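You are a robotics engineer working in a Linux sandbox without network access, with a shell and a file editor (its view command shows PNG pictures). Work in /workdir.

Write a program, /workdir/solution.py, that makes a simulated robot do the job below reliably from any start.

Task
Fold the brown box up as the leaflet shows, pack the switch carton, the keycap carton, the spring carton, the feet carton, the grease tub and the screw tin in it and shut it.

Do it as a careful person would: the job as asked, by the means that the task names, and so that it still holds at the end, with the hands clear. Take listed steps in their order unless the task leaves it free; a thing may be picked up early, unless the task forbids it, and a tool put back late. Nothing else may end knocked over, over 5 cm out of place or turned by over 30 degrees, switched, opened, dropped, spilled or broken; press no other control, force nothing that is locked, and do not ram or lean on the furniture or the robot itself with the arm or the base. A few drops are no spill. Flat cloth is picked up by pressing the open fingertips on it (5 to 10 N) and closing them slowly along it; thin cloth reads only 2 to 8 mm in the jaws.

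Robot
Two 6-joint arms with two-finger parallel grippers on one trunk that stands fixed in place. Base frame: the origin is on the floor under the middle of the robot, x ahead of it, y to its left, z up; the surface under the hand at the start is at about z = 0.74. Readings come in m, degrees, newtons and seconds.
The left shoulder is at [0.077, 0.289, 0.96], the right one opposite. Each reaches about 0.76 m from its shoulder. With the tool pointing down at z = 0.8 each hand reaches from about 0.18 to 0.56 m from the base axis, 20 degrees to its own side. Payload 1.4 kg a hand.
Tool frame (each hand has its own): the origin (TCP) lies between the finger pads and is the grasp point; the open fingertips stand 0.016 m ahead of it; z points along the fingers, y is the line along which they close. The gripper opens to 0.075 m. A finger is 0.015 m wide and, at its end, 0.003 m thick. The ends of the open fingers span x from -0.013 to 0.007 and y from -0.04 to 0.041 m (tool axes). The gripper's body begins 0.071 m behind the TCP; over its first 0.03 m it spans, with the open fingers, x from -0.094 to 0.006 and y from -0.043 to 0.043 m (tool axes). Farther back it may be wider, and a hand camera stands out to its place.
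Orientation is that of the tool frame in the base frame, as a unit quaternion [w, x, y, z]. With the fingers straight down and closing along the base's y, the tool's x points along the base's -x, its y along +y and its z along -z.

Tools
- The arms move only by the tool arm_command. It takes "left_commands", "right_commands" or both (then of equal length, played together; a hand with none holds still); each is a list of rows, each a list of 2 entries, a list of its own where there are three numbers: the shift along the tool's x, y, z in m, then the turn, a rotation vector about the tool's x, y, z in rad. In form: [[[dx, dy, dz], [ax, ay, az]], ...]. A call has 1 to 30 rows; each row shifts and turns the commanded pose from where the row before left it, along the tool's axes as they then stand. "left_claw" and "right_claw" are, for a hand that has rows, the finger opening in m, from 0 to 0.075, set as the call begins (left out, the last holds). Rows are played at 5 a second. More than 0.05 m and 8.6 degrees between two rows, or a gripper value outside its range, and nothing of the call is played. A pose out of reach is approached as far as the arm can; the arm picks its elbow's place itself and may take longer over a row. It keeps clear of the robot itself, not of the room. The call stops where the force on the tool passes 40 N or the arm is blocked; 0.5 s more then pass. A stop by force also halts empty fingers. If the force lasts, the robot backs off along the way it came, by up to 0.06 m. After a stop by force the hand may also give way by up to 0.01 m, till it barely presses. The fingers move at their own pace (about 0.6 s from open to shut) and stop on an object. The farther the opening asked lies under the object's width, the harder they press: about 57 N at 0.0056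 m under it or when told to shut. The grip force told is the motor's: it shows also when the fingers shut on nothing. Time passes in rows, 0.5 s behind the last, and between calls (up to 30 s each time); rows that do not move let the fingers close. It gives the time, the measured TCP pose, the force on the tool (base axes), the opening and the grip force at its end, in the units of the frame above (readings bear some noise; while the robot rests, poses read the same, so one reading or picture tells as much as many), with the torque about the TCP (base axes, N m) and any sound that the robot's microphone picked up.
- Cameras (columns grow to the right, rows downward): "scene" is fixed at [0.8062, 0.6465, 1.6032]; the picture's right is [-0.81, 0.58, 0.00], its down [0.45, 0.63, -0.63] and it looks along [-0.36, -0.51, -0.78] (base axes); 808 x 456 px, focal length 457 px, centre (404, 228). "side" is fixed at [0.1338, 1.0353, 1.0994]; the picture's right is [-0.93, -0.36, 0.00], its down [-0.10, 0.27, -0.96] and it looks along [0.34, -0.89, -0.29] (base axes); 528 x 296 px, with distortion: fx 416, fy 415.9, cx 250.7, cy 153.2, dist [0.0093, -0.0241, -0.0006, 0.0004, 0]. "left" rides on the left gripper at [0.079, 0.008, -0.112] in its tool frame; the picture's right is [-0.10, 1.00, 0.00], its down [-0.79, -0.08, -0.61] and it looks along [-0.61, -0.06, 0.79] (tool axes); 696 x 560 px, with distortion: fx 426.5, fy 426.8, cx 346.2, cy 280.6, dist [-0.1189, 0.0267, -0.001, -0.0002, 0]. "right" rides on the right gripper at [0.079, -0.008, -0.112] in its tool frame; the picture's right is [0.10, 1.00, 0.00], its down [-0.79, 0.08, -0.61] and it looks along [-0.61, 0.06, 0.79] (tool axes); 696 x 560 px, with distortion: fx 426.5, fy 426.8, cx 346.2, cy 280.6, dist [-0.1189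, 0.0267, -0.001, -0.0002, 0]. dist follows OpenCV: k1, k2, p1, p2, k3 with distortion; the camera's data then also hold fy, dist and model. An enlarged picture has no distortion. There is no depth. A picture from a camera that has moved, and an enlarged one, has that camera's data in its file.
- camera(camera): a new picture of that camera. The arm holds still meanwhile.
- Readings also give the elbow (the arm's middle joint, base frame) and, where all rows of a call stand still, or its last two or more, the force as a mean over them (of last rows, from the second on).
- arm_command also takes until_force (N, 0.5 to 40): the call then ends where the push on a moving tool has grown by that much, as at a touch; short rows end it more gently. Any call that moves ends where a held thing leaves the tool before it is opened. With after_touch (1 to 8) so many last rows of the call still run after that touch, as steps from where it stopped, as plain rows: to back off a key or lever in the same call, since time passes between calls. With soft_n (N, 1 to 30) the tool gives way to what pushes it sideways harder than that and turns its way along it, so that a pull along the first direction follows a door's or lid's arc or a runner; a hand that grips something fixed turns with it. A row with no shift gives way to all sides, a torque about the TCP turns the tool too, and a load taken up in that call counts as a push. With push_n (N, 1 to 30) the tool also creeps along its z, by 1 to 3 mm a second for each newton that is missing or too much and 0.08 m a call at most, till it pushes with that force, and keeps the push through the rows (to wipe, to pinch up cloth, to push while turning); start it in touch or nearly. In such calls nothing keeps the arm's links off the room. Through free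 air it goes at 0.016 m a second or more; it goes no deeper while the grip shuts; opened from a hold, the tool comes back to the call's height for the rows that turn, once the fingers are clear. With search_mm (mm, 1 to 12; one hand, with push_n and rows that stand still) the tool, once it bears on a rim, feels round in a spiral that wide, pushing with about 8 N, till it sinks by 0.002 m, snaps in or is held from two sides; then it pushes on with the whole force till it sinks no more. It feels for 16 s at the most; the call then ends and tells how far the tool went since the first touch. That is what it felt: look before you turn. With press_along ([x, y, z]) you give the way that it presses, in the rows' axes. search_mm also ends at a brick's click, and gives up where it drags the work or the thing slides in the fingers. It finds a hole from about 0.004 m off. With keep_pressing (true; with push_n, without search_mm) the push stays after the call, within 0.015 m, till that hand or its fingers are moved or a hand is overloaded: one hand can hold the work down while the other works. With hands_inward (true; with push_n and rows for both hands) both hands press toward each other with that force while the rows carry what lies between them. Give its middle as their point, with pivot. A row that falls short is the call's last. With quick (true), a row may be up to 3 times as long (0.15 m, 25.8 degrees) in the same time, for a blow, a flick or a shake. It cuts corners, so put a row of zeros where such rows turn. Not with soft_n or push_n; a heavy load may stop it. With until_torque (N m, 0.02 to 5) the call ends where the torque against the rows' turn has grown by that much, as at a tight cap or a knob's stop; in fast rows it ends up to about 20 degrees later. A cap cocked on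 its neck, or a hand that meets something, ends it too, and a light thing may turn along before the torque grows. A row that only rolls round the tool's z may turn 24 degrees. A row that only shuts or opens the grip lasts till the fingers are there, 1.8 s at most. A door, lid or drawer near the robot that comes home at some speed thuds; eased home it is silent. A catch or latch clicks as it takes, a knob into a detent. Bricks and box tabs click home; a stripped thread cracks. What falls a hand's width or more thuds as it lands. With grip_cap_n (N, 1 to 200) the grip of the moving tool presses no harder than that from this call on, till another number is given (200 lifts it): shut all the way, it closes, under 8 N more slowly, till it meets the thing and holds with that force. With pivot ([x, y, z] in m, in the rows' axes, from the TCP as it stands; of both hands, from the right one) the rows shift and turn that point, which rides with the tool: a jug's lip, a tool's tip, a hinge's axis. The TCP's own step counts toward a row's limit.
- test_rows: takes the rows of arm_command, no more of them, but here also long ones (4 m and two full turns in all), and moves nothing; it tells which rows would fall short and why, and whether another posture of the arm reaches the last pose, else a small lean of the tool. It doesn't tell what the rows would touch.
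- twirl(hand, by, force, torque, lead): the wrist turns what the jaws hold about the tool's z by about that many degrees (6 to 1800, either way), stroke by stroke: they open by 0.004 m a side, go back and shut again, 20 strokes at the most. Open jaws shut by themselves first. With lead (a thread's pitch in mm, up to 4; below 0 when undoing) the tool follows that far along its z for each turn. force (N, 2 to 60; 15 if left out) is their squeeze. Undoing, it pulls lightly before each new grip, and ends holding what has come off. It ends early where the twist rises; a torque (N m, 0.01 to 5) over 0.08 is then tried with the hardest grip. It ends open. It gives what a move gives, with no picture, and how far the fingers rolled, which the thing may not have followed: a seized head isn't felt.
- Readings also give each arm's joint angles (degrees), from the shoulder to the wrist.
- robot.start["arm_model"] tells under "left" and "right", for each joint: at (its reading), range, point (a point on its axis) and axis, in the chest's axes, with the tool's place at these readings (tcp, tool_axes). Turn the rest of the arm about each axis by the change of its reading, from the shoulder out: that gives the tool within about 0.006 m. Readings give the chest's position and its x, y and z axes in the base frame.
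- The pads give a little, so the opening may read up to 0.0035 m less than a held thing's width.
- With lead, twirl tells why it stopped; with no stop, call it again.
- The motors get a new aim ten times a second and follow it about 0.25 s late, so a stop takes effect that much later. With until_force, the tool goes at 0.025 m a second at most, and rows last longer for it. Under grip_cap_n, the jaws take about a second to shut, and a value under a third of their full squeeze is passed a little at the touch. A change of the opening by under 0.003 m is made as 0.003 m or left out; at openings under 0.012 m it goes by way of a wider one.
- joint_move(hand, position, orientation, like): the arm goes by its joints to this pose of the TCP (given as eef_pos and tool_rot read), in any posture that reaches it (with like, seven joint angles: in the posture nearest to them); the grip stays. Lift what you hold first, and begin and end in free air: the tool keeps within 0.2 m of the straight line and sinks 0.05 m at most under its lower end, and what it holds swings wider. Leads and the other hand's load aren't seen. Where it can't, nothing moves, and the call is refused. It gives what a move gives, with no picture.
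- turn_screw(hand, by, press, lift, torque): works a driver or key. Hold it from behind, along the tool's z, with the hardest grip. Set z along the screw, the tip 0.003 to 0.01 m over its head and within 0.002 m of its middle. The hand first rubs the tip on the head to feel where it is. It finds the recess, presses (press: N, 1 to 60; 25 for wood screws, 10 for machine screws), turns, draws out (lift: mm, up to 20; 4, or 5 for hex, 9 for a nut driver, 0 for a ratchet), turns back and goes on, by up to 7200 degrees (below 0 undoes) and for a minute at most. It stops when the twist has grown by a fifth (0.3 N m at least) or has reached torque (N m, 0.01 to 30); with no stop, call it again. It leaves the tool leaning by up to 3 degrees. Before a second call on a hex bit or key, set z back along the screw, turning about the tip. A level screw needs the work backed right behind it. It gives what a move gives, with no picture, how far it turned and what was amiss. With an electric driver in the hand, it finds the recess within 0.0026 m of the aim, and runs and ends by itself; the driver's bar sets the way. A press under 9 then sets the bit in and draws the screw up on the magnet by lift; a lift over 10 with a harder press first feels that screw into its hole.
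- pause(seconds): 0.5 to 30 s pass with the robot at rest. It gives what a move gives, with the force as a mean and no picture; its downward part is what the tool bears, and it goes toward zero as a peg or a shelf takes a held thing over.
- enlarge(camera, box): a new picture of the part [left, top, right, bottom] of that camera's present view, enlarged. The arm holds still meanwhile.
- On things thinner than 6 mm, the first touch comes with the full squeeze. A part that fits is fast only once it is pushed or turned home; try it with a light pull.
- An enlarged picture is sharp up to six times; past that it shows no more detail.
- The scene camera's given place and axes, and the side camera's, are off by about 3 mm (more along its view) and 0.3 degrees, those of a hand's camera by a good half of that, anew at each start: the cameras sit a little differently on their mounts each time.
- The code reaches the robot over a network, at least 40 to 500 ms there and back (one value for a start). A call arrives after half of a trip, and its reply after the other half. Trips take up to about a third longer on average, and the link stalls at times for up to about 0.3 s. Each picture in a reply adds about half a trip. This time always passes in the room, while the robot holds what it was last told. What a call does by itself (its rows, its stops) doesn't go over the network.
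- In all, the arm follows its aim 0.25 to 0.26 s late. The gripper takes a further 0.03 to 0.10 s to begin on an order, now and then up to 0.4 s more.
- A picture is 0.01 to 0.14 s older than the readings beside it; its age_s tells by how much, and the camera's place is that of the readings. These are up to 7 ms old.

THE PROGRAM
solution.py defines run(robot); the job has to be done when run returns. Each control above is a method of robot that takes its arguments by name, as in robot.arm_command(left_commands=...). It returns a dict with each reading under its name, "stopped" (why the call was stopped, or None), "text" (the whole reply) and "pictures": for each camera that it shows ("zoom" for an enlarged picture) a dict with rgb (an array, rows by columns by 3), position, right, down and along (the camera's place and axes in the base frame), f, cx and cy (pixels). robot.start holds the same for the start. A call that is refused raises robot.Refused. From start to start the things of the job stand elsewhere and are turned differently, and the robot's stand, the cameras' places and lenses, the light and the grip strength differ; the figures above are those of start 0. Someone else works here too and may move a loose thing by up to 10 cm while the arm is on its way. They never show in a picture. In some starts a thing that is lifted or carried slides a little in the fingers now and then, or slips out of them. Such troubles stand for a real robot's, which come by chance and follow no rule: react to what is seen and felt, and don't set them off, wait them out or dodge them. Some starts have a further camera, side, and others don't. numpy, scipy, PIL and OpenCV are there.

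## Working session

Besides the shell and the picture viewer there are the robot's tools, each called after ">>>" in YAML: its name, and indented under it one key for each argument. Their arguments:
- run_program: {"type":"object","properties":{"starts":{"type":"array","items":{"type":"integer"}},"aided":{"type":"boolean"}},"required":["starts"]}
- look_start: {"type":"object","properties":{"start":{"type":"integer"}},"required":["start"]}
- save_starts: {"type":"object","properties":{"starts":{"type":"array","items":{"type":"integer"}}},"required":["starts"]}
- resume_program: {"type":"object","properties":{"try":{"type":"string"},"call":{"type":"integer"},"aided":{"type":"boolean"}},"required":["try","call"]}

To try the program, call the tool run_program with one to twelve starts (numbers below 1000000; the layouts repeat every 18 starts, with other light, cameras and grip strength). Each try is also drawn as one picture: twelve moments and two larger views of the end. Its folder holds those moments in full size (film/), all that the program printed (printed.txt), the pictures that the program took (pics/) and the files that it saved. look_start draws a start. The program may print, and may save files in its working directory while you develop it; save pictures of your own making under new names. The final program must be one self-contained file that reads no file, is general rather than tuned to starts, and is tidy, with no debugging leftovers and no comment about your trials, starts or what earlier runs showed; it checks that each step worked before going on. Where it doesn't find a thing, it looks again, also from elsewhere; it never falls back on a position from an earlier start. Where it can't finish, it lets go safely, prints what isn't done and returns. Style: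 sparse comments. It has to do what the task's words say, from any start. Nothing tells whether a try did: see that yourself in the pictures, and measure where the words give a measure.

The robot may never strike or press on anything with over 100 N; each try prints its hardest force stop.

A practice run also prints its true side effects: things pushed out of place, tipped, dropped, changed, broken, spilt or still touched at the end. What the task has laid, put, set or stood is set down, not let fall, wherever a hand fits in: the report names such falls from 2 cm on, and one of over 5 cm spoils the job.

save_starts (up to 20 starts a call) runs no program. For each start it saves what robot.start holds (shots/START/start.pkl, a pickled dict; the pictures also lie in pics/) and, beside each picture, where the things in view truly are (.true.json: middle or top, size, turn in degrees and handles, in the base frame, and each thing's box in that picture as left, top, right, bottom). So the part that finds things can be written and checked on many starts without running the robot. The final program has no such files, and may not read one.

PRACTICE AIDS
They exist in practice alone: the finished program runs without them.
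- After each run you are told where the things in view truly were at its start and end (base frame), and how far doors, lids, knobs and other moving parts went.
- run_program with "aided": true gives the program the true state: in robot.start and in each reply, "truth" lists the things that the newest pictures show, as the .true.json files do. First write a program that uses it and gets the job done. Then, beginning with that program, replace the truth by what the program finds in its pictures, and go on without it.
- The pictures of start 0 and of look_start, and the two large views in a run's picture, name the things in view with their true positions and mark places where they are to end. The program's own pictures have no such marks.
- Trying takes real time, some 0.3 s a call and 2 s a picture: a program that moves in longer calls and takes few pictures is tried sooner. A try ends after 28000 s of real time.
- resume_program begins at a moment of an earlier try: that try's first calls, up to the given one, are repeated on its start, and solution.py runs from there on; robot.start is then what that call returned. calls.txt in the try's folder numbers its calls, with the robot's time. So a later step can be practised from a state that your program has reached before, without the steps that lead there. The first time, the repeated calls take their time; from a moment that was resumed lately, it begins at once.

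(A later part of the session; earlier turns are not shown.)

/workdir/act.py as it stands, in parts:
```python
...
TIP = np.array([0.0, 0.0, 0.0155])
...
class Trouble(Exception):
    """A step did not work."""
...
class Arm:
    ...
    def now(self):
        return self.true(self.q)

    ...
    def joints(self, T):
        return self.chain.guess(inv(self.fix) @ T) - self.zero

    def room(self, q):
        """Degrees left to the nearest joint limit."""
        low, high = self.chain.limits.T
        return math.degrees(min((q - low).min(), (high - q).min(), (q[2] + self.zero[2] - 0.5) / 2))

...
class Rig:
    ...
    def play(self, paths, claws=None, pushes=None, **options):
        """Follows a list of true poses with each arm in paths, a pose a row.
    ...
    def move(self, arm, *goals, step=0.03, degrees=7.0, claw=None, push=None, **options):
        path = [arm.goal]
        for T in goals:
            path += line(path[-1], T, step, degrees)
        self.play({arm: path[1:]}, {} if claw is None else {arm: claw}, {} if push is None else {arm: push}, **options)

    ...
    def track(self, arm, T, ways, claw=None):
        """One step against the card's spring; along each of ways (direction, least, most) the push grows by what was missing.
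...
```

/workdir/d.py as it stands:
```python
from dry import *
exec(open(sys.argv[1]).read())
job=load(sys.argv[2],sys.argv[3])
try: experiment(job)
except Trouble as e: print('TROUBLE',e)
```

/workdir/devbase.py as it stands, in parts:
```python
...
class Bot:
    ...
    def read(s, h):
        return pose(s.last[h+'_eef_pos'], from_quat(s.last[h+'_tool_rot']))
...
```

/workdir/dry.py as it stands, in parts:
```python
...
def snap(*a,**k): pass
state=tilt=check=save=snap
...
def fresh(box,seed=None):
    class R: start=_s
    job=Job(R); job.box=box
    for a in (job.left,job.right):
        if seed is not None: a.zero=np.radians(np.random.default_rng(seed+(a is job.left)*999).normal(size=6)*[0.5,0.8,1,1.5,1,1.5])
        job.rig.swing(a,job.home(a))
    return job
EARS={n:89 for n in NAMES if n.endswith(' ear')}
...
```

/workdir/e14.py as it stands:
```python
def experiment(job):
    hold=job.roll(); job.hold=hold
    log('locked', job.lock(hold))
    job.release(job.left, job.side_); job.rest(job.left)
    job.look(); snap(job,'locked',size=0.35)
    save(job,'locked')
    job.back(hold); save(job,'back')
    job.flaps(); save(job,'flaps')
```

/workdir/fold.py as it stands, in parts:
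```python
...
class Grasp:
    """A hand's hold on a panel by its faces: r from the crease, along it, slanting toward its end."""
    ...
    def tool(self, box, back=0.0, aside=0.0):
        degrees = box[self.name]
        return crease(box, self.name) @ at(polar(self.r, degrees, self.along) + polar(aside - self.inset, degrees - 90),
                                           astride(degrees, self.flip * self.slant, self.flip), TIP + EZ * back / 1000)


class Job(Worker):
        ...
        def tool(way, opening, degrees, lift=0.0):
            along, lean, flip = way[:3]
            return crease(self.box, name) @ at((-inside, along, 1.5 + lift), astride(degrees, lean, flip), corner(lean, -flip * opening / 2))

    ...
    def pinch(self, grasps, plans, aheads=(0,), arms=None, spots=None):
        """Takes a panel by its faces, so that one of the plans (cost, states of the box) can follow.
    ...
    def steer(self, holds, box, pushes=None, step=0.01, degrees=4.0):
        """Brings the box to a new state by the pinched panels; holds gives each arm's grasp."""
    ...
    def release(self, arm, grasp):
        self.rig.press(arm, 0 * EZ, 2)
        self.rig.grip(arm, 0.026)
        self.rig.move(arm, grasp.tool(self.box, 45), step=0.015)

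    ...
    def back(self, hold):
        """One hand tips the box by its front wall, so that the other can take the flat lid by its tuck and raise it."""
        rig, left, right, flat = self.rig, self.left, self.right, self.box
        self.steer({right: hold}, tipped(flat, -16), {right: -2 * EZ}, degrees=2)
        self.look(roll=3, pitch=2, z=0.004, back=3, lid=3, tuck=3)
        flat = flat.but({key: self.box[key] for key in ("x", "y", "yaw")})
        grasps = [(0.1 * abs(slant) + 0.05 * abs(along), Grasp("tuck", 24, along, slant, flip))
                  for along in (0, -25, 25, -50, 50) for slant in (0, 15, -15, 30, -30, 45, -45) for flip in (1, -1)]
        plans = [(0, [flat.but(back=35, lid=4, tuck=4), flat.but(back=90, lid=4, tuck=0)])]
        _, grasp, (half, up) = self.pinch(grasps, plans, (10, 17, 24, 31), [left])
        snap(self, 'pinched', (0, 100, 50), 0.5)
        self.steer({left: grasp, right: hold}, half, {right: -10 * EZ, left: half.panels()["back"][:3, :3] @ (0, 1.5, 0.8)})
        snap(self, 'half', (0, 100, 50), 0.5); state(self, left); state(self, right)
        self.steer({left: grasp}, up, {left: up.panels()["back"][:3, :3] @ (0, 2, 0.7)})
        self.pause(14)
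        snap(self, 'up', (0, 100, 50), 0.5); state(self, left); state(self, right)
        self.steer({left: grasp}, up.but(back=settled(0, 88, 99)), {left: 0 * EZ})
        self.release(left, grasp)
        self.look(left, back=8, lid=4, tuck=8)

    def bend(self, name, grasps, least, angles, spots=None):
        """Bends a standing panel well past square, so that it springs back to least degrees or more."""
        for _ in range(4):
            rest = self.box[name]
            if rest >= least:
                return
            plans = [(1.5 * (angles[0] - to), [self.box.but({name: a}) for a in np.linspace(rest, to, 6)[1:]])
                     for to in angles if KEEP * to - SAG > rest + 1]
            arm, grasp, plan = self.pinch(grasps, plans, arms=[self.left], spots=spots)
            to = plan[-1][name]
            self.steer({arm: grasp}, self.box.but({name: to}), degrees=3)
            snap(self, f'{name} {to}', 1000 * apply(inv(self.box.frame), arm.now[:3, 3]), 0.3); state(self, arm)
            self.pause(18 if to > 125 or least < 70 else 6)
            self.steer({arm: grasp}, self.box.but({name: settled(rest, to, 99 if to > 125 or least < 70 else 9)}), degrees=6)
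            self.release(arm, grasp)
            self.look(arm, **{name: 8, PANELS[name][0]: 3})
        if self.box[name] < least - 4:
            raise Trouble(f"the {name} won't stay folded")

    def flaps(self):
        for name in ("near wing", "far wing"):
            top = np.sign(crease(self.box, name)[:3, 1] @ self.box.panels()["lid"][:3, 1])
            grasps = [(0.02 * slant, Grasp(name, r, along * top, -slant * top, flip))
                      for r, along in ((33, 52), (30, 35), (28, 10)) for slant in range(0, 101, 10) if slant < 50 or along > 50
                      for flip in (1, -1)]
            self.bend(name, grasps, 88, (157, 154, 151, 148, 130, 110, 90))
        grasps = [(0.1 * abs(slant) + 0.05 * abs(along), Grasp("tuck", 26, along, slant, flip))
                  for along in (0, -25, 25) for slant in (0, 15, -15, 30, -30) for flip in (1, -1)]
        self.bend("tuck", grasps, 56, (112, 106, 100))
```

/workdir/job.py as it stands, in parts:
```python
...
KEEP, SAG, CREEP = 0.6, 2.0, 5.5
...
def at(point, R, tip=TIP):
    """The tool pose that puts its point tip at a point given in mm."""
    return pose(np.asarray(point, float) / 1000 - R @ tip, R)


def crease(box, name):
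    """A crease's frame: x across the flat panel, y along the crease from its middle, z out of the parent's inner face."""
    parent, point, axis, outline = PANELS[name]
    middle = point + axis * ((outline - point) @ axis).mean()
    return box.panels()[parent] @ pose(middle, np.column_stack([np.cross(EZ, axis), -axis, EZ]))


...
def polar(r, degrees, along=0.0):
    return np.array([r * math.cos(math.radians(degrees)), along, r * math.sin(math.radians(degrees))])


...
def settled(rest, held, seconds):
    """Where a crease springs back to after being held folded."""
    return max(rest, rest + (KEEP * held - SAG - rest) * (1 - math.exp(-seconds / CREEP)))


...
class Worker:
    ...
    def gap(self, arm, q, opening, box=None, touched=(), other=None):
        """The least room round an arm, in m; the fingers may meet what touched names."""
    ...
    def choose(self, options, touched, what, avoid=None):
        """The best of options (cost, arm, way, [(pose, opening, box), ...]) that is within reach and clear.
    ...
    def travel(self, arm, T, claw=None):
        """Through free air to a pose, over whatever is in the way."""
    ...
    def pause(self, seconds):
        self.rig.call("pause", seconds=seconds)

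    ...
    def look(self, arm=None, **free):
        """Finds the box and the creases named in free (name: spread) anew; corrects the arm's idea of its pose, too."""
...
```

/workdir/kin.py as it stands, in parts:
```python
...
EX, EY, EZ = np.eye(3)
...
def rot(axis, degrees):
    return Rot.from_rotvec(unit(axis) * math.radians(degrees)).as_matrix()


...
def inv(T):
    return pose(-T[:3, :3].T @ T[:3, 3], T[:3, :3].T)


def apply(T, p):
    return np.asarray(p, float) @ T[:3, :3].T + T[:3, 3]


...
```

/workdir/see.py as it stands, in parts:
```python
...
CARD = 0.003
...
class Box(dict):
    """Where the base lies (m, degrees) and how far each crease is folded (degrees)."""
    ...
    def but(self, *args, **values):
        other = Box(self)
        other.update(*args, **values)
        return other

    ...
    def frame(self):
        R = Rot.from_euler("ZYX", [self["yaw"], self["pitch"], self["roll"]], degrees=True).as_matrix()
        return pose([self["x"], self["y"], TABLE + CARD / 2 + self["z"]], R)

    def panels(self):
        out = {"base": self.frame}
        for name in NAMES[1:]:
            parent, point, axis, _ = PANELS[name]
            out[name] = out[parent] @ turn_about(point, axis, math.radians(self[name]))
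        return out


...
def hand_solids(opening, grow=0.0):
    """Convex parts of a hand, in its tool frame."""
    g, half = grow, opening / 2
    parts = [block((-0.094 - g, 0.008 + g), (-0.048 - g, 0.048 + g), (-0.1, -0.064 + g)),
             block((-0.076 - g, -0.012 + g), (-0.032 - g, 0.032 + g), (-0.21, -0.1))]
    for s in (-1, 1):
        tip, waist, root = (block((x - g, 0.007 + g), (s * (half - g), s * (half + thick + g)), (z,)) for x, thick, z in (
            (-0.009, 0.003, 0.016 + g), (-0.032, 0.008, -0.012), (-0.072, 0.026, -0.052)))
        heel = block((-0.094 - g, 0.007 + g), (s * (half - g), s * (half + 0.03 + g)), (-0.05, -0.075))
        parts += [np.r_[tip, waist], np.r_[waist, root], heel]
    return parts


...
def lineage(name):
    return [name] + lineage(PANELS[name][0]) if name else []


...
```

```bash
cd /workdir && cat > t17.py <<'E'
from dry import *
import dry
dry.QUIET=True
def feas(job,name,g,a):
    b=job.box.but({name:a}); T=g.tool(b); q=job.left.joints(T)
    if job.left.room(q)<3: return 'r'
    v=job.gap(job.left,q,CARD,b,(name,),[])
    return '.' if v>0.003 else {4:'p',6:'B',7:'b',8:'f',3:'F'}.get(job.why,'?')
for place in (dict(x=.39,y=.12,yaw=0),dict(x=.39,y=.10,yaw=12)):
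  for back,lid in ((90,0),(52,34)):
    job=fresh(Box(EARS,near=90,far=90,front=90,rim=82,inner=98,back=back,lid=lid,**place))
    for name in ("near wing","far wing"):
        top = np.sign(crease(job.box, name)[:3, 1] @ job.box.panels()["lid"][:3, 1])
        print(place,back,lid,name)
        for slant in (35,50,60,70,80,90,100):
            print(f'  {slant:4d}', *[f' flip {flip:2d} '+''.join(feas(job,name,Grasp(name,33,52*top,-slant*top,flip),a) for a in range(0,161,5)) for flip in (1,-1)])
E
python3 t17.py
```

```text
{'x': 0.39, 'y': 0.12, 'yaw': 0} 90 0 near wing
    35  flip  1 pppppppppprrrrrrrrrrrrrrrrrrrrrrr  flip -1 pppppppppppppp.rrrrrrrrrrrrrrrrrr
    50  flip  1 .............rrrrrrrrrrrrrrrrrrrr  flip -1 rpppppppppp.......rrrrrrrrrrrrrrr
    60  flip  1 ...............rrrrrrrrrrrrrrrrrr  flip -1 rr....................rrrrrrrrrrr
    70  flip  1 ffffffffffffffffrrrrrrrrrrrrrrrrr  flip -1 rrr........................BBBffB
    80  flip  1 ffffffffffffffffffrrrrrrrrrrrrrrr  flip -1 rrrr.....................BBBffffB
    90  flip  1 BfffffffffffBfffffBrrrrrrrrrrrrrr  flip -1 rrrrrr.................BBBBffffff
   100  flip  1 BffffffffffffffBfffffrrrrrrrrrrrr  flip -1 rrrrrrr.............BBfffffffffff
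{'x': 0.39, 'y': 0.12, 'yaw': 0} 90 0 far wing
    35  flip  1 rrrrrrrrrrrrrrrrrrrrrrr.......rrr  flip -1 rrrrrrrrrrrrrrrrrrrrrrr......BfBf
    50  flip  1 rrrrrrrrrrrrrrrrrrrrrr........rrr  flip -1 rrrrrrrrrrrrrrrrrrrrrr....fffffff
    60  flip  1 rrrrrrrrrrrrrrrrrrrrr........Brrr  flip -1 rrrrrrrrrrrrrrrrrrrrrffffffffffff
    70  flip  1 rrrrrrrrrrrrrrrrrrrr.......BBrrrr  flip -1 rrrrrrrrrrrrrrrrrrrfffffffffffBff
    80  flip  1 rrrrrrrrrrrrrrrrrrr......BBBfrrrr  flip -1 rrrrrrrrrrrrrrrrrffffffffffffffff
    90  flip  1 rrrrrrrrrrrrrrr........BBBBfrrrrr  flip -1 rrrrrrrrrrrrrrrrfBBfBffffffffffff
   100  flip  1 ....................BBfffffrrrrrr  flip -1 rrrrrrrrrrrrrrrBffffffffffffrrrrr
{'x': 0.39, 'y': 0.12, 'yaw': 0} 52 34 near wing
    35  flip  1 ppppppppppprrrrrrrrrrrrrrrrrrrrrr  flip -1 rrrppppppppppp....rrrrrrrrrrrrrrr
    50  flip  1 ...............rrrrrrrrrrrrrrrrrr  flip -1 rrrpppppppp...........rrrrrrrrrrr
    60  flip  1 .................rrrrrrrrrrrrrrrr  flip -1 rrrr.......................rrrrrr
    70  flip  1 fffffffffffffffffffrrrrrrrrrrrrrr  flip -1 rrrrr......................BBBffB
    80  flip  1 ffffffffffffffffffffrrrrrrrrrrrrr  flip -1 rrrrrr...................BBBffffB
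    90  flip  1 BfffffffffffffffffBfffrrrrrrrrrrr  flip -1 rrrrrrrr...............BBBBffffff
   100  flip  1 BffffffffffffffBfffffffrrrrrrrrrr  flip -1 rrrrrrrrr...........BBfffffffffff
{'x': 0.39, 'y': 0.12, 'yaw': 0} 52 34 far wing
    35  flip  1 rrrrrrrrrrrrrrrrrrrrr........rrrr  flip -1 rrrrrrrrrrrrrrrrrrrrr........BfBf
    50  flip  1 rrrrrrrrrrrrrrrrrrrr.........rrrr  flip -1 rrrrrrrrrrrrrrrrrrrr......fffffff
    60  flip  1 rrrrrrrrrrrrrrrrrrr.........rrrrr  flip -1 rrrrrrrrrrrrrrrrrr.ffffffffffffff
    70  flip  1 rrrrrrrrrrrrrrrrrr.........Brrrrr  flip -1 rrrrrrrrrrrrrrrrffffffffffffffBff
    80  flip  1 rrrrrrrrrrrrrrrr.........BBrrrrrr  flip -1 rrrrrrrrrrrrrrrffffffffffffffffff
    90  flip  1 rrrrrrrrrr.............BBBBrrrrrr  flip -1 rrrrrrrrrrrrrrfffBBfBffffffffffff
   100  flip  1 ....................BBffffrrrrrrr  flip -1 rrrrrrrrrrrrrrfBfffffffBffffffrrr
{'x': 0.39, 'y': 0.1, 'yaw': 12} 90 0 near wing
    35  flip  1 ppppprrrrrrrrrrrrrrrrrrrrrrrrrrrr  flip -1 pppppppppprrrrrrrrrrrrrrrrrrrrrrr
    50  flip  1 ........rrrrrrrrrrrrrrrrrrrrrrrrr  flip -1 pppppppppp...rrrrrrrrrrrrrrrrrrrr
    60  flip  1 ..........rrrrrrrrrrrrrrrrrrrrrrr  flip -1 .................rrrrrrrrrrrrrrrr
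    70  flip  1 ffffffffffffrrrrrrrrrrrrrrrrrrrrr  flip -1 .........................rrrrrffB
    80  flip  1 ffffffffffffffrrrrrrrrrrrrrrrrrrr  flip -1 .........................BBBfffff
    90  flip  1 BfffffffffffBffrrrrrrrrrrrrrrrrrr  flip -1 r......................BBBBffffff
   100  flip  1 BffffffffffffffBrrrrrrrrrrrrrrrrr  flip -1 rrr.................BBfffffffffff
{'x': 0.39, 'y': 0.1, 'yaw': 12} 90 0 far wing
    35  flip  1 rrrrrrrrrrrrrrrrrrrrrrrrr......Br  flip -1 rrrrrrrrrrrrrrrrrrrrrrrrr....BfBf
    50  flip  1 rrrrrrrrrrrrrrrrrrrrrrrr......BBr  flip -1 rrrrrrrrrrrrrrrrrrrrrrrr..fffffff
    60  flip  1 rrrrrrrrrrrrrrrrrrrrrrr......BBfr  flip -1 rrrrrrrrrrrrrrrrrrrrrrrffffffffff
    70  flip  1 rrrrrrrrrrrrrrrrrrrrrr.....BBBffr  flip -1 rrrrrrrrrrrrrrrrrrrrrfffffBfffBfB
    80  flip  1 rrrrrrrrrrrrrrrrrrrr.....BBBfffrr  flip -1 rrrrrrrrrrrrrrrrrrrffffffffffffff
    90  flip  1 rrrrrrrrrrrrrr.........BBBBffffrr  flip -1 rrrrrrrrrrrrrrrrrrBfBffffffffffff
   100  flip  1 ....................BBffffffffrrr  flip -1 rrrrrrrrrrrrrrrrrrfffffffffffffff
{'x': 0.39, 'y': 0.1, 'yaw': 12} 52 34 near wing
    35  flip  1 pppppprrrrrrrrrrrrrrrrrrrrrrrrrrr  flip -1 ppppppppppppp.rrrrrrrrrrrrrrrrrrr
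    50  flip  1 ..........rrrrrrrrrrrrrrrrrrrrrrr  flip -1 ppppppppppp.......rrrrrrrrrrrrrrr
    60  flip  1 ............rrrrrrrrrrrrrrrrrrrrr  flip -1 ........................rrrrrrrrr
    70  flip  1 ffffffffffffffrrrrrrrrrrrrrrrrrrr  flip -1 ...........................BBBffB
    80  flip  1 fffffffffffffffrrrrrrrrrrrrrrrrrr  flip -1 r........................BBBffffB
    90  flip  1 BfffffffffffBffffrrrrrrrrrrrrrrrr  flip -1 rrr....................BBBBffffff
   100  flip  1 BffffffffffffffBffrrrrrrrrrrrrrrr  flip -1 rrrr................BBfffffffffff
{'x': 0.39, 'y': 0.1, 'yaw': 12} 52 34 far wing
    35  flip  1 rrrrrrrrrrrrrrrrrrrrrrr........Br  flip -1 rrrrrrrrrrrrrrrrrrrrrrrr.....BfBf
    50  flip  1 rrrrrrrrrrrrrrrrrrrrrr........BBr  flip -1 rrrrrrrrrrrrrrrrrrrrr.....fffffff
    60  flip  1 rrrrrrrrrrrrrrrrrrrr.........BBrr  flip -1 rrrrrrrrrrrrrrrrrrrrfffffffffffff
    70  flip  1 rrrrrrrrrrrrrrrrrrr........BBBfrr  flip -1 rrrrrrrrrrrrrrrrrrrfffffffBfffBfB
    80  flip  1 rrrrrrrrrrrrrrr..........BBBffrrr  flip -1 rrrrrrrrrrrrrrrrrrfffffffffffffff
    90  flip  1 .......................BBBBffrrrr  flip -1 rrrrrrrrrrrrrrrrrBBfBffffffffffff
   100  flip  1 ....................BBffffffrrrrr  flip -1 rrrrrrrrrrrrrrrrfffffffffffffffff
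```

```bash
cd /workdir && python3 - <<'E'
s=open('fold.py').read()
a=s.index("    def bend(")
s=s[:a]+'''    def bend(self, name, grasps, least, angles, spots=None):
        """Bends a standing panel far over, so that it springs back to least degrees or more."""
        for _ in range(4):
            rest = self.box[name]
            if rest >= least:
                return
            plans = [(0.6 * (angles[0] - to), [self.box.but({name: a}) for a in np.linspace(rest, to, 6)[1:]])
                     for to in angles if KEEP * to - SAG > rest + 1]
            arm, grasp, plan = self.pinch(grasps, plans, arms=[self.left], spots=spots)
            to = plan[-1][name]
            self.steer({arm: grasp}, self.box.but({name: to}), degrees=3)
            snap(self, f'{name} {to}', 1000 * apply(inv(self.box.frame), arm.now[:3, 3]), 0.3); state(self, arm)
            self.pause(18)
            self.steer({arm: grasp}, self.box.but({name: settled(rest, to, 99)}), degrees=6)
            self.release(arm, grasp)
            self.look(arm, **{name: 8}, **self.loose(name))
        if self.box[name] < least - 4:
            raise Trouble(f"the {name} won't stay folded")

    def squeeze(self, name, to):
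        """With one finger behind the lid, the other sweeps a standing wing over and presses it nearly flat."""
        rig, arm = self.rig, self.left
        top = np.sign(crease(self.box, name)[:3, 1] @ self.box.panels()["lid"][:3, 1])

        def stage(degrees):
            x, _, z = polar(36, degrees) + polar(1.5, degrees - 90)
            return x, z, np.interp(degrees, (100, 130), (-9, -1.5))

        def tool(way, x, front, behind, back=0.0):
            slant, flip = way
            R = rot(EZ, slant * top) @ frame(-top * EY, flip * EZ)
            edge = 0.006 if R[0, 0] < 0 else -0.014
            return crease(self.box, name) @ at((x, 44 * top, (front + behind) / 2), R, TIP + [edge, 0, back / 1000])

        def start():
            return (polar(45, self.box[name])[0] + 9,) + stage(90)[1:]

        options = [(0.1 * abs(way[0]), arm, way,
                    [(tool(way, *start(), back), 0.045, self.box) for back in (45, 0)]
                    + [(tool(way, *stage(a)), (stage(a)[1] - stage(a)[2]) / 1000, self.box.but({name: a})) for a in (120, to)])
                   for way in itertools.product(range(-40, 41, 10), (1, -1))]
        way = self.choose(options, (name, "lid", "tuck"), f"the {name}")[1]
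        arm.contact = TIP
        self.travel(arm, tool(way, *start(), 45), 0.045)
        self.look(arm, **{name: 3}, **self.loose(name))
        rig.move(arm, tool(way, *start()), step=0.012)
        inboard = -crease(self.box, name)[:3, 0]
        for degrees in np.linspace(self.box[name], to, 16):
            x, front, behind = stage(degrees)
            rig.track(arm, tool(way, x, front, behind), [(inboard, 0, 3)], (front - behind) / 1000)
        snap(self, f'{name} {to}', 1000 * apply(inv(self.box.frame), arm.now[:3, 3]), 0.2); state(self, arm)
        self.pause(18)
        self.box[name] = settled(self.box[name], to, 99)
        rig.play({arm: [tool(way, *stage(a)) for a in np.linspace(to, 90, 6)] + [tool(way, *start())]}, {arm: 0.045}, {arm: 0 * EZ})
        rig.move(arm, tool(way, *start(), 45), step=0.015)
        self.look(arm, **{name: 8}, **self.loose(name))

    def loose(self, name):
        return {parent: 3 for parent in lineage(name)[1:-1]}

    def flaps(self):
        for name in ("near wing", "far wing"):
            top = np.sign(crease(self.box, name)[:3, 1] @ self.box.panels()["lid"][:3, 1])
            grasps = [(0.02 * slant, Grasp(name, 33, 50 * top, -slant * top, flip)) for slant in range(20, 111, 10) for flip in (1, -1)]
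            self.bend(name, grasps, 50, range(140, 79, -10))
            for _ in range(3):
                if self.box[name] < 92:
                    self.squeeze(name, 165)
        grasps = [(0.1 * abs(slant) + 0.05 * abs(along), Grasp("tuck", 26, along, slant, flip))
                  for along in (0, -25, 25) for slant in (0, 15, -15, 30, -30) for flip in (1, -1)]
        self.bend("tuck", grasps, 56, (112, 106, 100))
'''
s=s.replace("flat.but(back=90, lid=4, tuck=0)])]","flat.but(back=90, lid=22, tuck=0)])]")
s=s.replace("self.steer({left: grasp}, up.but(back=settled(0, 88, 99)), {left: 0 * EZ})","self.steer({left: grasp}, up.but(back=settled(0, 88, 99), lid=settled(0, 22, 99)), {left: 0 * EZ})")
open('fold.py','w').write(s)
E
cat > t18.py <<'E'
from dry import *
import dry
for place in (dict(x=.39,y=.12,yaw=0),dict(x=.39,y=.11,yaw=8),dict(x=.41,y=.11,yaw=8),dict(x=.39,y=.11,yaw=-8)):
    print(place)
    job=fresh(Box(EARS,near=90,far=90,front=90,rim=82,inner=98,back=52,lid=10,**place))
    try: job.flaps()
    except Trouble as e: print(e)
E
time python3 t18.py | cut -c1-150
```

```text
{'x': 0.39, 'y': 0.12, 'yaw': 0}
choose the near wing panel left ((33, (-50.0), (60.0 41.7 of 40
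choose the near wing panel left ((33, (-50.0), (60.0 1.3 of 52
    left (-20, -1) [34 30 36 39] 41 2:card/body 1:card/body 2:card/body
    left (-10, -1) [27 39 42 42] 32 1:card/body 1:card/body -1:card/body
    left (-30, -1) [27 21 25 28] 34 7 1:card/body 2:card/body
    left (0, -1) [20 31 31 31] 27 1:card/body 1:card/body -1:card/body
    left (10, -1) [12 23 21 20] 11 1:card/body 1:card/body -1:card/body
    left (-40, -1) [18 11 15 18] 12 -18:platform -18:platform -13:platform
    left (20, -1) [ 4 14 11  9] 1:card/body -0:card/body -1:card/body -1:card/body
    left (30, -1) [-5  6  1 -1] 1:card/body -0:card/body -1:card/body -1:card/body
no hand gets at the near wing
{'x': 0.39, 'y': 0.11, 'yaw': 8}
choose the near wing panel left ((33, (-50.0), (60.0 41.7 of 27
choose the near wing panel left ((33, (-50.0), (60.0 -0.0 of 51
    left (-10, -1) [31 30 36 40] 32 1:card/body 1:card/body -1:card/body
    left (0, -1) [24 37 38 38] 27 1:card/body 1:card/body -1:card/body
    left (-20, -1) [28 21 27 30] 29 2:card/body 1:card/body 2:card/body
    left (10, -1) [17 29 28 27] 11 1:card/body 1:card/body -1:card/body
    left (-30, -1) [20 13 18 20] 19 7 1:card/body 2:card/body
    left (20, -1) [10 21 18 17] 1:card/body -0:card/body -1:card/body -1:card/body
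    left (-40, -1) [13  6  9 10] 11 -18:platform -18:platform -22:platform
    left (30, -1) [ 2 12  8  6] 1:card/body -0:card/body -1:card/body -1:card/body
no hand gets at the near wing
{'x': 0.41, 'y': 0.11, 'yaw': 8}
choose the near wing panel left ((33, (-50.0), (60.0 41.7 of 28
choose the near wing panel left ((33, (-50.0), (60.0 0.9 of 50
    left (-10, -1) [33 33 40 44] 32 1:card/body 1:card/body -1:card/body
    left (0, -1) [26 38 38 38] 27 1:card/body 1:card/body -1:card/body
    left (-20, -1) [30 24 30 33] 41 2:card/body 1:card/body 2:card/body
    left (10, -1) [17 29 27 26] 11 1:card/body 1:card/body -1:card/body
    left (-30, -1) [21 15 21 23] 30 7 1:card/body 2:card/body
    left (20, -1) [ 9 20 16 15] 1:card/body -0:card/body -1:card/body -1:card/body
    left (-40, -1) [13  7 11 13] 12 -18:platform -18:platform -17:platform
    left (30, -1) [ 0 10  6  4] 1:card/body -0:card/body -1:card/body -1:card/body
no hand gets at the near wing
{'x': 0.39, 'y': 0.11, 'yaw': -8}
choose the near wing panel left ((33, (-50.0), (60.0 41.7 of 40
choose the near wing panel left ((33, (-50.0), (50.0 8.9 of 49
    left (-20, -1) [33 37 44 47] 41 2:card/body 1:card/body 2:card/body
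    left (-30, -1) [34 28 33 36] 42 7 1:card/body 2:card/body
    left (-10, -1) [24 37 38 38] 32 1:card/body 1:card/body -1:card/body
    left (-40, -1) [24 18 22 25] 12 -18:platform -7:platform 2:card/body
    left (0, -1) [16 27 27 26] 27 1:card/body 1:card/body -1:card/body
    left (10, -1) [ 8 18 16 14] 11 1:card/body 1:card/body -1:card/body
    left (20, -1) [-1  9  5  3] 1:card/body -0:card/body -1:card/body -1:card/body
    left (30, -1) [-10   1  -5  -8] 1:card/body -0:card/body -1:card/body -1:card/body
no hand gets at the near wing
real	0m9.831s
user	0m9.850s
sys	0m0.094s
```

```bash
cd /workdir && sed -i 's/(-0.1, -0.064 + g))/(-0.1, -0.069 + 2 * g))/' see.py && sed -i 's/at((x, 44 \* top,/at((x, 60 * top,/; s/Grasp(name, 33, 50 \* top/Grasp(name, 33, 55 * top/; s/self.bend(name, grasps, 50, range/self.bend(name, grasps, 64, range/' fold.py && python3 t18.py | cut -c1-150
```

```text
{'x': 0.39, 'y': 0.12, 'yaw': 0}
choose the near wing panel left ((33, (-55.0), (60.0 33.5 of 41
choose the near wing panel left ((33, (-55.0), (60.0 1.8 of 45
choose the near wing left (-30, -1) 3.6 of 6
choose the far wing panel left ((33, (55.0), (-100. 31.6 of 5
    left ((33, (55.0), (-100.0), 1), 0, [ 9 18 18 17 16 14 11] 19 18 15 13 11 8 0:card/body
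    left ((33, (55.0), (-110.0), 1), 0, [21 24 24 21 16 10  3] 3:card/fingers 3:card/body 0:card/body -1:card/fingers -1:card/fingers -1:card/fingers 
    left ((33, (55.0), (-100.0), -1), 0 [ 7  3 18 19 14  9  5] -1:card/fingers -1:card/fingers -1:card/body -1:card/fingers -1:card/fingers -1:card/fi
    left ((33, (55.0), (-100.0), -1), 0 [ 7  3 16 20 16 12  8] -1:card/fingers -1:card/fingers -1:card/fingers -1:card/fingers -1:card/fingers -1:card
    left ((33, (55.0), (-100.0), -1), 0 [ 7  3 14 22 18 15 11] -1:card/fingers -1:card/fingers -1:card/fingers -1:card/fingers -1:card/fingers -1:card
    left ((33, (55.0), (-100.0), -1), 0 [ 7  3 20 18 12  7  2] -1:card/fingers -1:card/fingers -1:card/fingers -1:card/fingers -1:card/fingers -1:card
    left ((33, (55.0), (-90.0), -1), 0, [ 5  2 18 17 17 16 16] -0:card/fingers -1:card/fingers -1:card/fingers -1:card/body -1:card/fingers -1:card/fi
    left ((33, (55.0), (-90.0), -1), 0, [ 5  2 18 17 17 16 16] -0:card/fingers -1:card/fingers -1:card/fingers -1:card/fingers -1:card/fingers -1:card
no hand gets at the far wing panel
{'x': 0.39, 'y': 0.11, 'yaw': 8}
choose the near wing panel left ((33, (-55.0), (60.0 35.1 of 29
choose the near wing panel left ((33, (-55.0), (60.0 0.4 of 38
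choose the near wing left (-30, -1) 3.6 of 7
choose the far wing panel left ((33, (55.0), (-100. 30.0 of 7
choose the far wing panel left ((33, (55.0), (-90.0 21.5 of 6
choose the far wing panel left ((33, (55.0), (-90.0 24.6 of 3
    left ((33, (55.0), (-100.0), -1), 0 [12  8 25 26 21 16 13] -1:card/fingers -1:card/fingers -1:card/fingers -1:card/body -1:card/fingers -1:card/fi
    left ((33, (55.0), (-100.0), -1), 0 [12  8 23 27 23 19 15] -1:card/fingers -1:card/fingers -1:card/fingers -1:card/fingers -1:card/fingers -1:card
    left ((33, (55.0), (-100.0), -1), 0 [12  8 20 28 24 21 18] -1:card/fingers -1:card/fingers -1:card/fingers -1:card/fingers -1:card/fingers -1:card
    left ((33, (55.0), (-110.0), -1), 0 [15  8 23 29 21 14  7] -1:card/fingers -1:card/fingers -1:card/fingers -1:card/fingers -1:card/fingers -1:card
    left ((33, (55.0), (-90.0), -1), 0, [ 9  6 22 27 26 26 26] -1:card/fingers -1:card/fingers -1:card/fingers -1:card/fingers -1:card/fingers -1:card
    left ((33, (55.0), (-90.0), -1), 0, [ 9  6 20 27 26 26 26] -1:card/fingers -1:card/fingers -1:card/fingers -1:card/fingers -1:card/fingers -1:card
    left ((33, (55.0), (-90.0), -1), 0, [ 9  6 18 27 26 26 26] -1:card/fingers -1:card/fingers -1:card/fingers -1:card/body -1:card/fingers -1:card/fi
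    left ((33, (55.0), (-90.0), 1), 0,  [11 20 22 24 26 17  5] 27 27 25 24 17 7 1:card/body
no hand gets at the far wing panel
{'x': 0.41, 'y': 0.11, 'yaw': 8}
choose the near wing panel left ((33, (-55.0), (60.0 34.8 of 28
choose the near wing panel left ((33, (-55.0), (60.0 1.3 of 36
choose the near wing left (-30, -1) 3.6 of 7
choose the far wing panel left ((33, (55.0), (-100. 30.0 of 7
choose the far wing panel left ((33, (55.0), (-90.0 23.9 of 6
choose the far wing panel left ((33, (55.0), (-90.0 26.7 of 3
    left ((33, (55.0), (-100.0), -1), 0 [11  7 24 23 18 13 10] -1:card/fingers -1:card/fingers -1:card/fingers -1:card/body -1:card/fingers -1:card/fi
    left ((33, (55.0), (-100.0), -1), 0 [11  7 22 25 20 16 12] -1:card/fingers -1:card/fingers -1:card/fingers -1:card/fingers -1:card/fingers -1:card
    left ((33, (55.0), (-100.0), -1), 0 [11  7 20 26 22 18 15] -1:card/fingers -1:card/fingers -1:card/fingers -1:card/fingers -1:card/fingers -1:card
    left ((33, (55.0), (-90.0), -1), 0, [ 9  6 21 24 24 23 23] -1:card/fingers -1:card/fingers -1:card/fingers -1:card/fingers -1:card/fingers -1:card
    left ((33, (55.0), (-90.0), -1), 0, [ 9  6 19 24 24 24 23] -1:card/fingers -1:card/fingers -1:card/fingers -1:card/fingers -1:card/fingers -1:card
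    left ((33, (55.0), (-90.0), -1), 0, [ 9  6 17 24 24 24 24] -1:card/fingers -1:card/fingers -1:card/fingers -1:card/body -1:card/fingers -1:card/fi
    left ((33, (55.0), (-90.0), 1), 0,  [ 7 17 19 21 24 17  6] 27 27 25 24 17 7 1:card/body
    left ((33, (55.0), (-80.0), -1), 0, [ 6  4 18 24 28 29 31] 8 -1:card/fingers -1:card/fingers -1:card/fingers -1:card/fingers -1:card/fingers -1:ca
no hand gets at the far wing panel
{'x': 0.39, 'y': 0.11, 'yaw': -8}
choose the near wing panel left ((33, (-55.0), (60.0 33.5 of 43
choose the near wing panel left ((33, (-55.0), (60.0 5.4 of 41
choose the near wing left (-30, -1) 3.6 of 6
    left ((33, (55.0), (-110.0), 1), 0, [17 19 19 18 17 14  4] 14 -1:card/body -1:card/body 6:card/body 4:card/body -0:card/body -1:card/fingers
    left ((33, (55.0), (-110.0), 1), 0, [17 19 19 18 16  9 -1] 14 -1:card/body -1:card/body 6:card/body 2:card/body -1:card/fingers -1:card/fingers
    left ((33, (55.0), (-110.0), 1), 0, [17 19 18 17 16  4 -7] 14 -1:card/body 0:card/body 6:card/body 1:card/body -1:card/fingers -1:card/body
    left ((33, (55.0), (-100.0), 1), 0, [-7  3  5  7  7  5 -6] 14 7 4:far 16 14 9 -1:card/fingers
    left ((33, (55.0), (-100.0), 1), 0, [-7  3  4  7  7  6  4] 14 7 4:far 14 16 12 0:card/body
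    left ((33, (55.0), (-100.0), 1), 0, [-7  3  4  6  8  6  5] 14 7 4:far 11 16 13 8
    left ((33, (55.0), (-100.0), 1), 0, [-7  3  4  6  8  7  6] 14 7 4:far 8 16 15 12
    left ((33, (55.0), (-90.0), 1), 0,  [-15 -11 -11 -12   2  10 -10] 9 8 4:card/fingers 17 25 18 1:card/body
no hand gets at the far wing panel
```

```bash
cd /workdir && sed -i 's/self.bend(name, grasps, 64, range/self.bend(name, grasps, 42, range/' fold.py && python3 t18.py | cut -c1-150;  python3 d.py e14.py 036_start4 held
```

```text
{'x': 0.39, 'y': 0.12, 'yaw': 0}
choose the near wing panel left ((33, (-55.0), (60.0 33.5 of 41
choose the near wing left (-30, -1) 3.6 of 6
choose the far wing panel left ((33, (55.0), (-100. 31.6 of 5
    left (40, -1) [41 40 47 49] 2:card/body -0:card/body -0:card/body -1:card/body
    left (30, -1) [32 32 40 42] 9 2:card/body 1:card/body -1:card/body
    left (20, -1) [22 23 33 35] 36 2:card/body 1:card/body -1:card/body
    left (10, -1) [ 7 12 24 27] 37 16 2:card/body 5:card/body
    left (0, -1) [-15 -10  10  13] 36 28 3:card/body 5:card/body
    left (-10, -1) [-23 -18 -20  -6] 20 13 11 4:card/body
    left (-20, -1) [-29 -26 -27 -28] 7 4:card/body 2:card/body 3:card/body
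    left (-30, -1) [-36 -33 -34 -34] 4:card/body 2:card/body 2:card/body 3:card/body
no hand gets at the far wing
{'x': 0.39, 'y': 0.11, 'yaw': 8}
choose the near wing panel left ((33, (-55.0), (60.0 35.1 of 29
choose the near wing left (-30, -1) 3.6 of 7
choose the far wing panel left ((33, (55.0), (-100. 30.0 of 7
    left (40, -1) [46 45 44 40] 2:card/body -0:card/body -0:card/body -1:card/body
    left (30, -1) [38 38 45 47] 9 2:card/body 1:card/body -1:card/body
    left (20, -1) [29 31 38 41] 36 2:card/body 1:card/body -1:card/body
    left (10, -1) [19 22 31 34] 46 16 2:card/body 5:card/body
    left (0, -1) [-5  9 21 23] 41 34 3:card/body 5:card/body
    left (-10, -1) [-21 -17   3   7] 35 22 11 4:card/body
    left (-20, -1) [-28 -24 -24 -11] 24 13 22 12
    left (-30, -1) [-35 -32 -33 -33] 11 3:card/bones 6:card/bones 7
no hand gets at the far wing
{'x': 0.41, 'y': 0.11, 'yaw': 8}
choose the near wing panel left ((33, (-55.0), (60.0 34.8 of 28
choose the near wing left (-30, -1) 3.6 of 7
choose the far wing panel left ((33, (55.0), (-100. 30.0 of 7
    left (40, -1) [44 42 48 44] 2:card/body -0:card/body -0:card/body -1:card/body
    left (30, -1) [36 35 43 45] 9 2:card/body 1:card/body -1:card/body
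    left (20, -1) [26 27 36 38] 36 2:card/body 1:card/body -1:card/body
    left (10, -1) [14 17 28 31] 43 16 2:card/body 5:card/body
    left (0, -1) [-13   0  17  21] 32 18 3:card/body 5:card/body
    left (-10, -1) [-20 -16  -3   3] 30 23 11 4:card/body
    left (-20, -1) [-28 -24 -25 -25] 13 11 7 11
    left (-30, -1) [-34 -31 -32 -32] 1:card/body 1:card/body 6 -0:card/body
no hand gets at the far wing
{'x': 0.39, 'y': 0.11, 'yaw': -8}
choose the near wing panel left ((33, (-55.0), (60.0 33.5 of 43
choose the near wing left (-30, -1) 3.6 of 6
    left ((33, (55.0), (-110.0), 1), 0, [17 19 19 18 17 14  4] 14 -1:card/body -1:card/body 6:card/body 4:card/body -0:card/body -1:card/fingers
    left ((33, (55.0), (-110.0), 1), 0, [17 19 19 18 16  9 -1] 14 -1:card/body -1:card/body 6:card/body 2:card/body -1:card/fingers -1:card/fingers
    left ((33, (55.0), (-110.0), 1), 0, [17 19 18 17 16  4 -7] 14 -1:card/body 0:card/body 6:card/body 1:card/body -1:card/fingers -1:card/body
    left ((33, (55.0), (-100.0), 1), 0, [-7  3  5  7  7  5 -6] 14 7 4:far 16 14 9 -1:card/fingers
    left ((33, (55.0), (-100.0), 1), 0, [-7  3  4  7  7  6  4] 14 7 4:far 14 16 12 0:card/body
    left ((33, (55.0), (-100.0), 1), 0, [-7  3  4  6  8  6  5] 14 7 4:far 11 16 13 8
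    left ((33, (55.0), (-100.0), 1), 0, [-7  3  4  6  8  7  6] 14 7 4:far 8 16 15 12
    left ((33, (55.0), (-90.0), 1), 0,  [-15 -11 -11 -12   2  10 -10] 9 8 4:card/fingers 17 25 18 1:card/body
no hand gets at the far wing panel
choose the inner wall right (-15, 0, 1) 3.3 of 11
locked True
choose the tuck panel left ((24, -25, -45, 1), 10, [{'x': np.float6 0.8 of 41
choose the near wing panel left ((33, (-55.0), (60.0 33.5 of 36
choose the near wing left (-30, -1) 3.6 of 6
choose the far wing panel left ((33, (55.0), (-100. 31.9 of 5
    left (40, -1) [42 40 47 49] 2:card/body -0:card/body -0:card/body -1:card/body
    left (30, -1) [33 33 40 43] 9 2:card/body 1:card/body -1:card/body
    left (20, -1) [23 24 33 36] 36 2:card/body 1:card/body -1:card/body
    left (10, -1) [ 6 13 25 28] 38 16 2:card/body 5:card/body
    left (0, -1) [-18 -13   7  11] 37 26 3:card/body 5:card/body
    left (-10, -1) [-26 -22 -17  -8] 21 16 11 4:card/body
    left (-20, -1) [-33 -29 -30 -31] 9 4:card/body 2:card/body 3:card/body
    left (-30, -1) [-39 -36 -37 -37] 5:card/body 2:card/bones 3:card/body 2:card/body
TROUBLE no hand gets at the far wing
```

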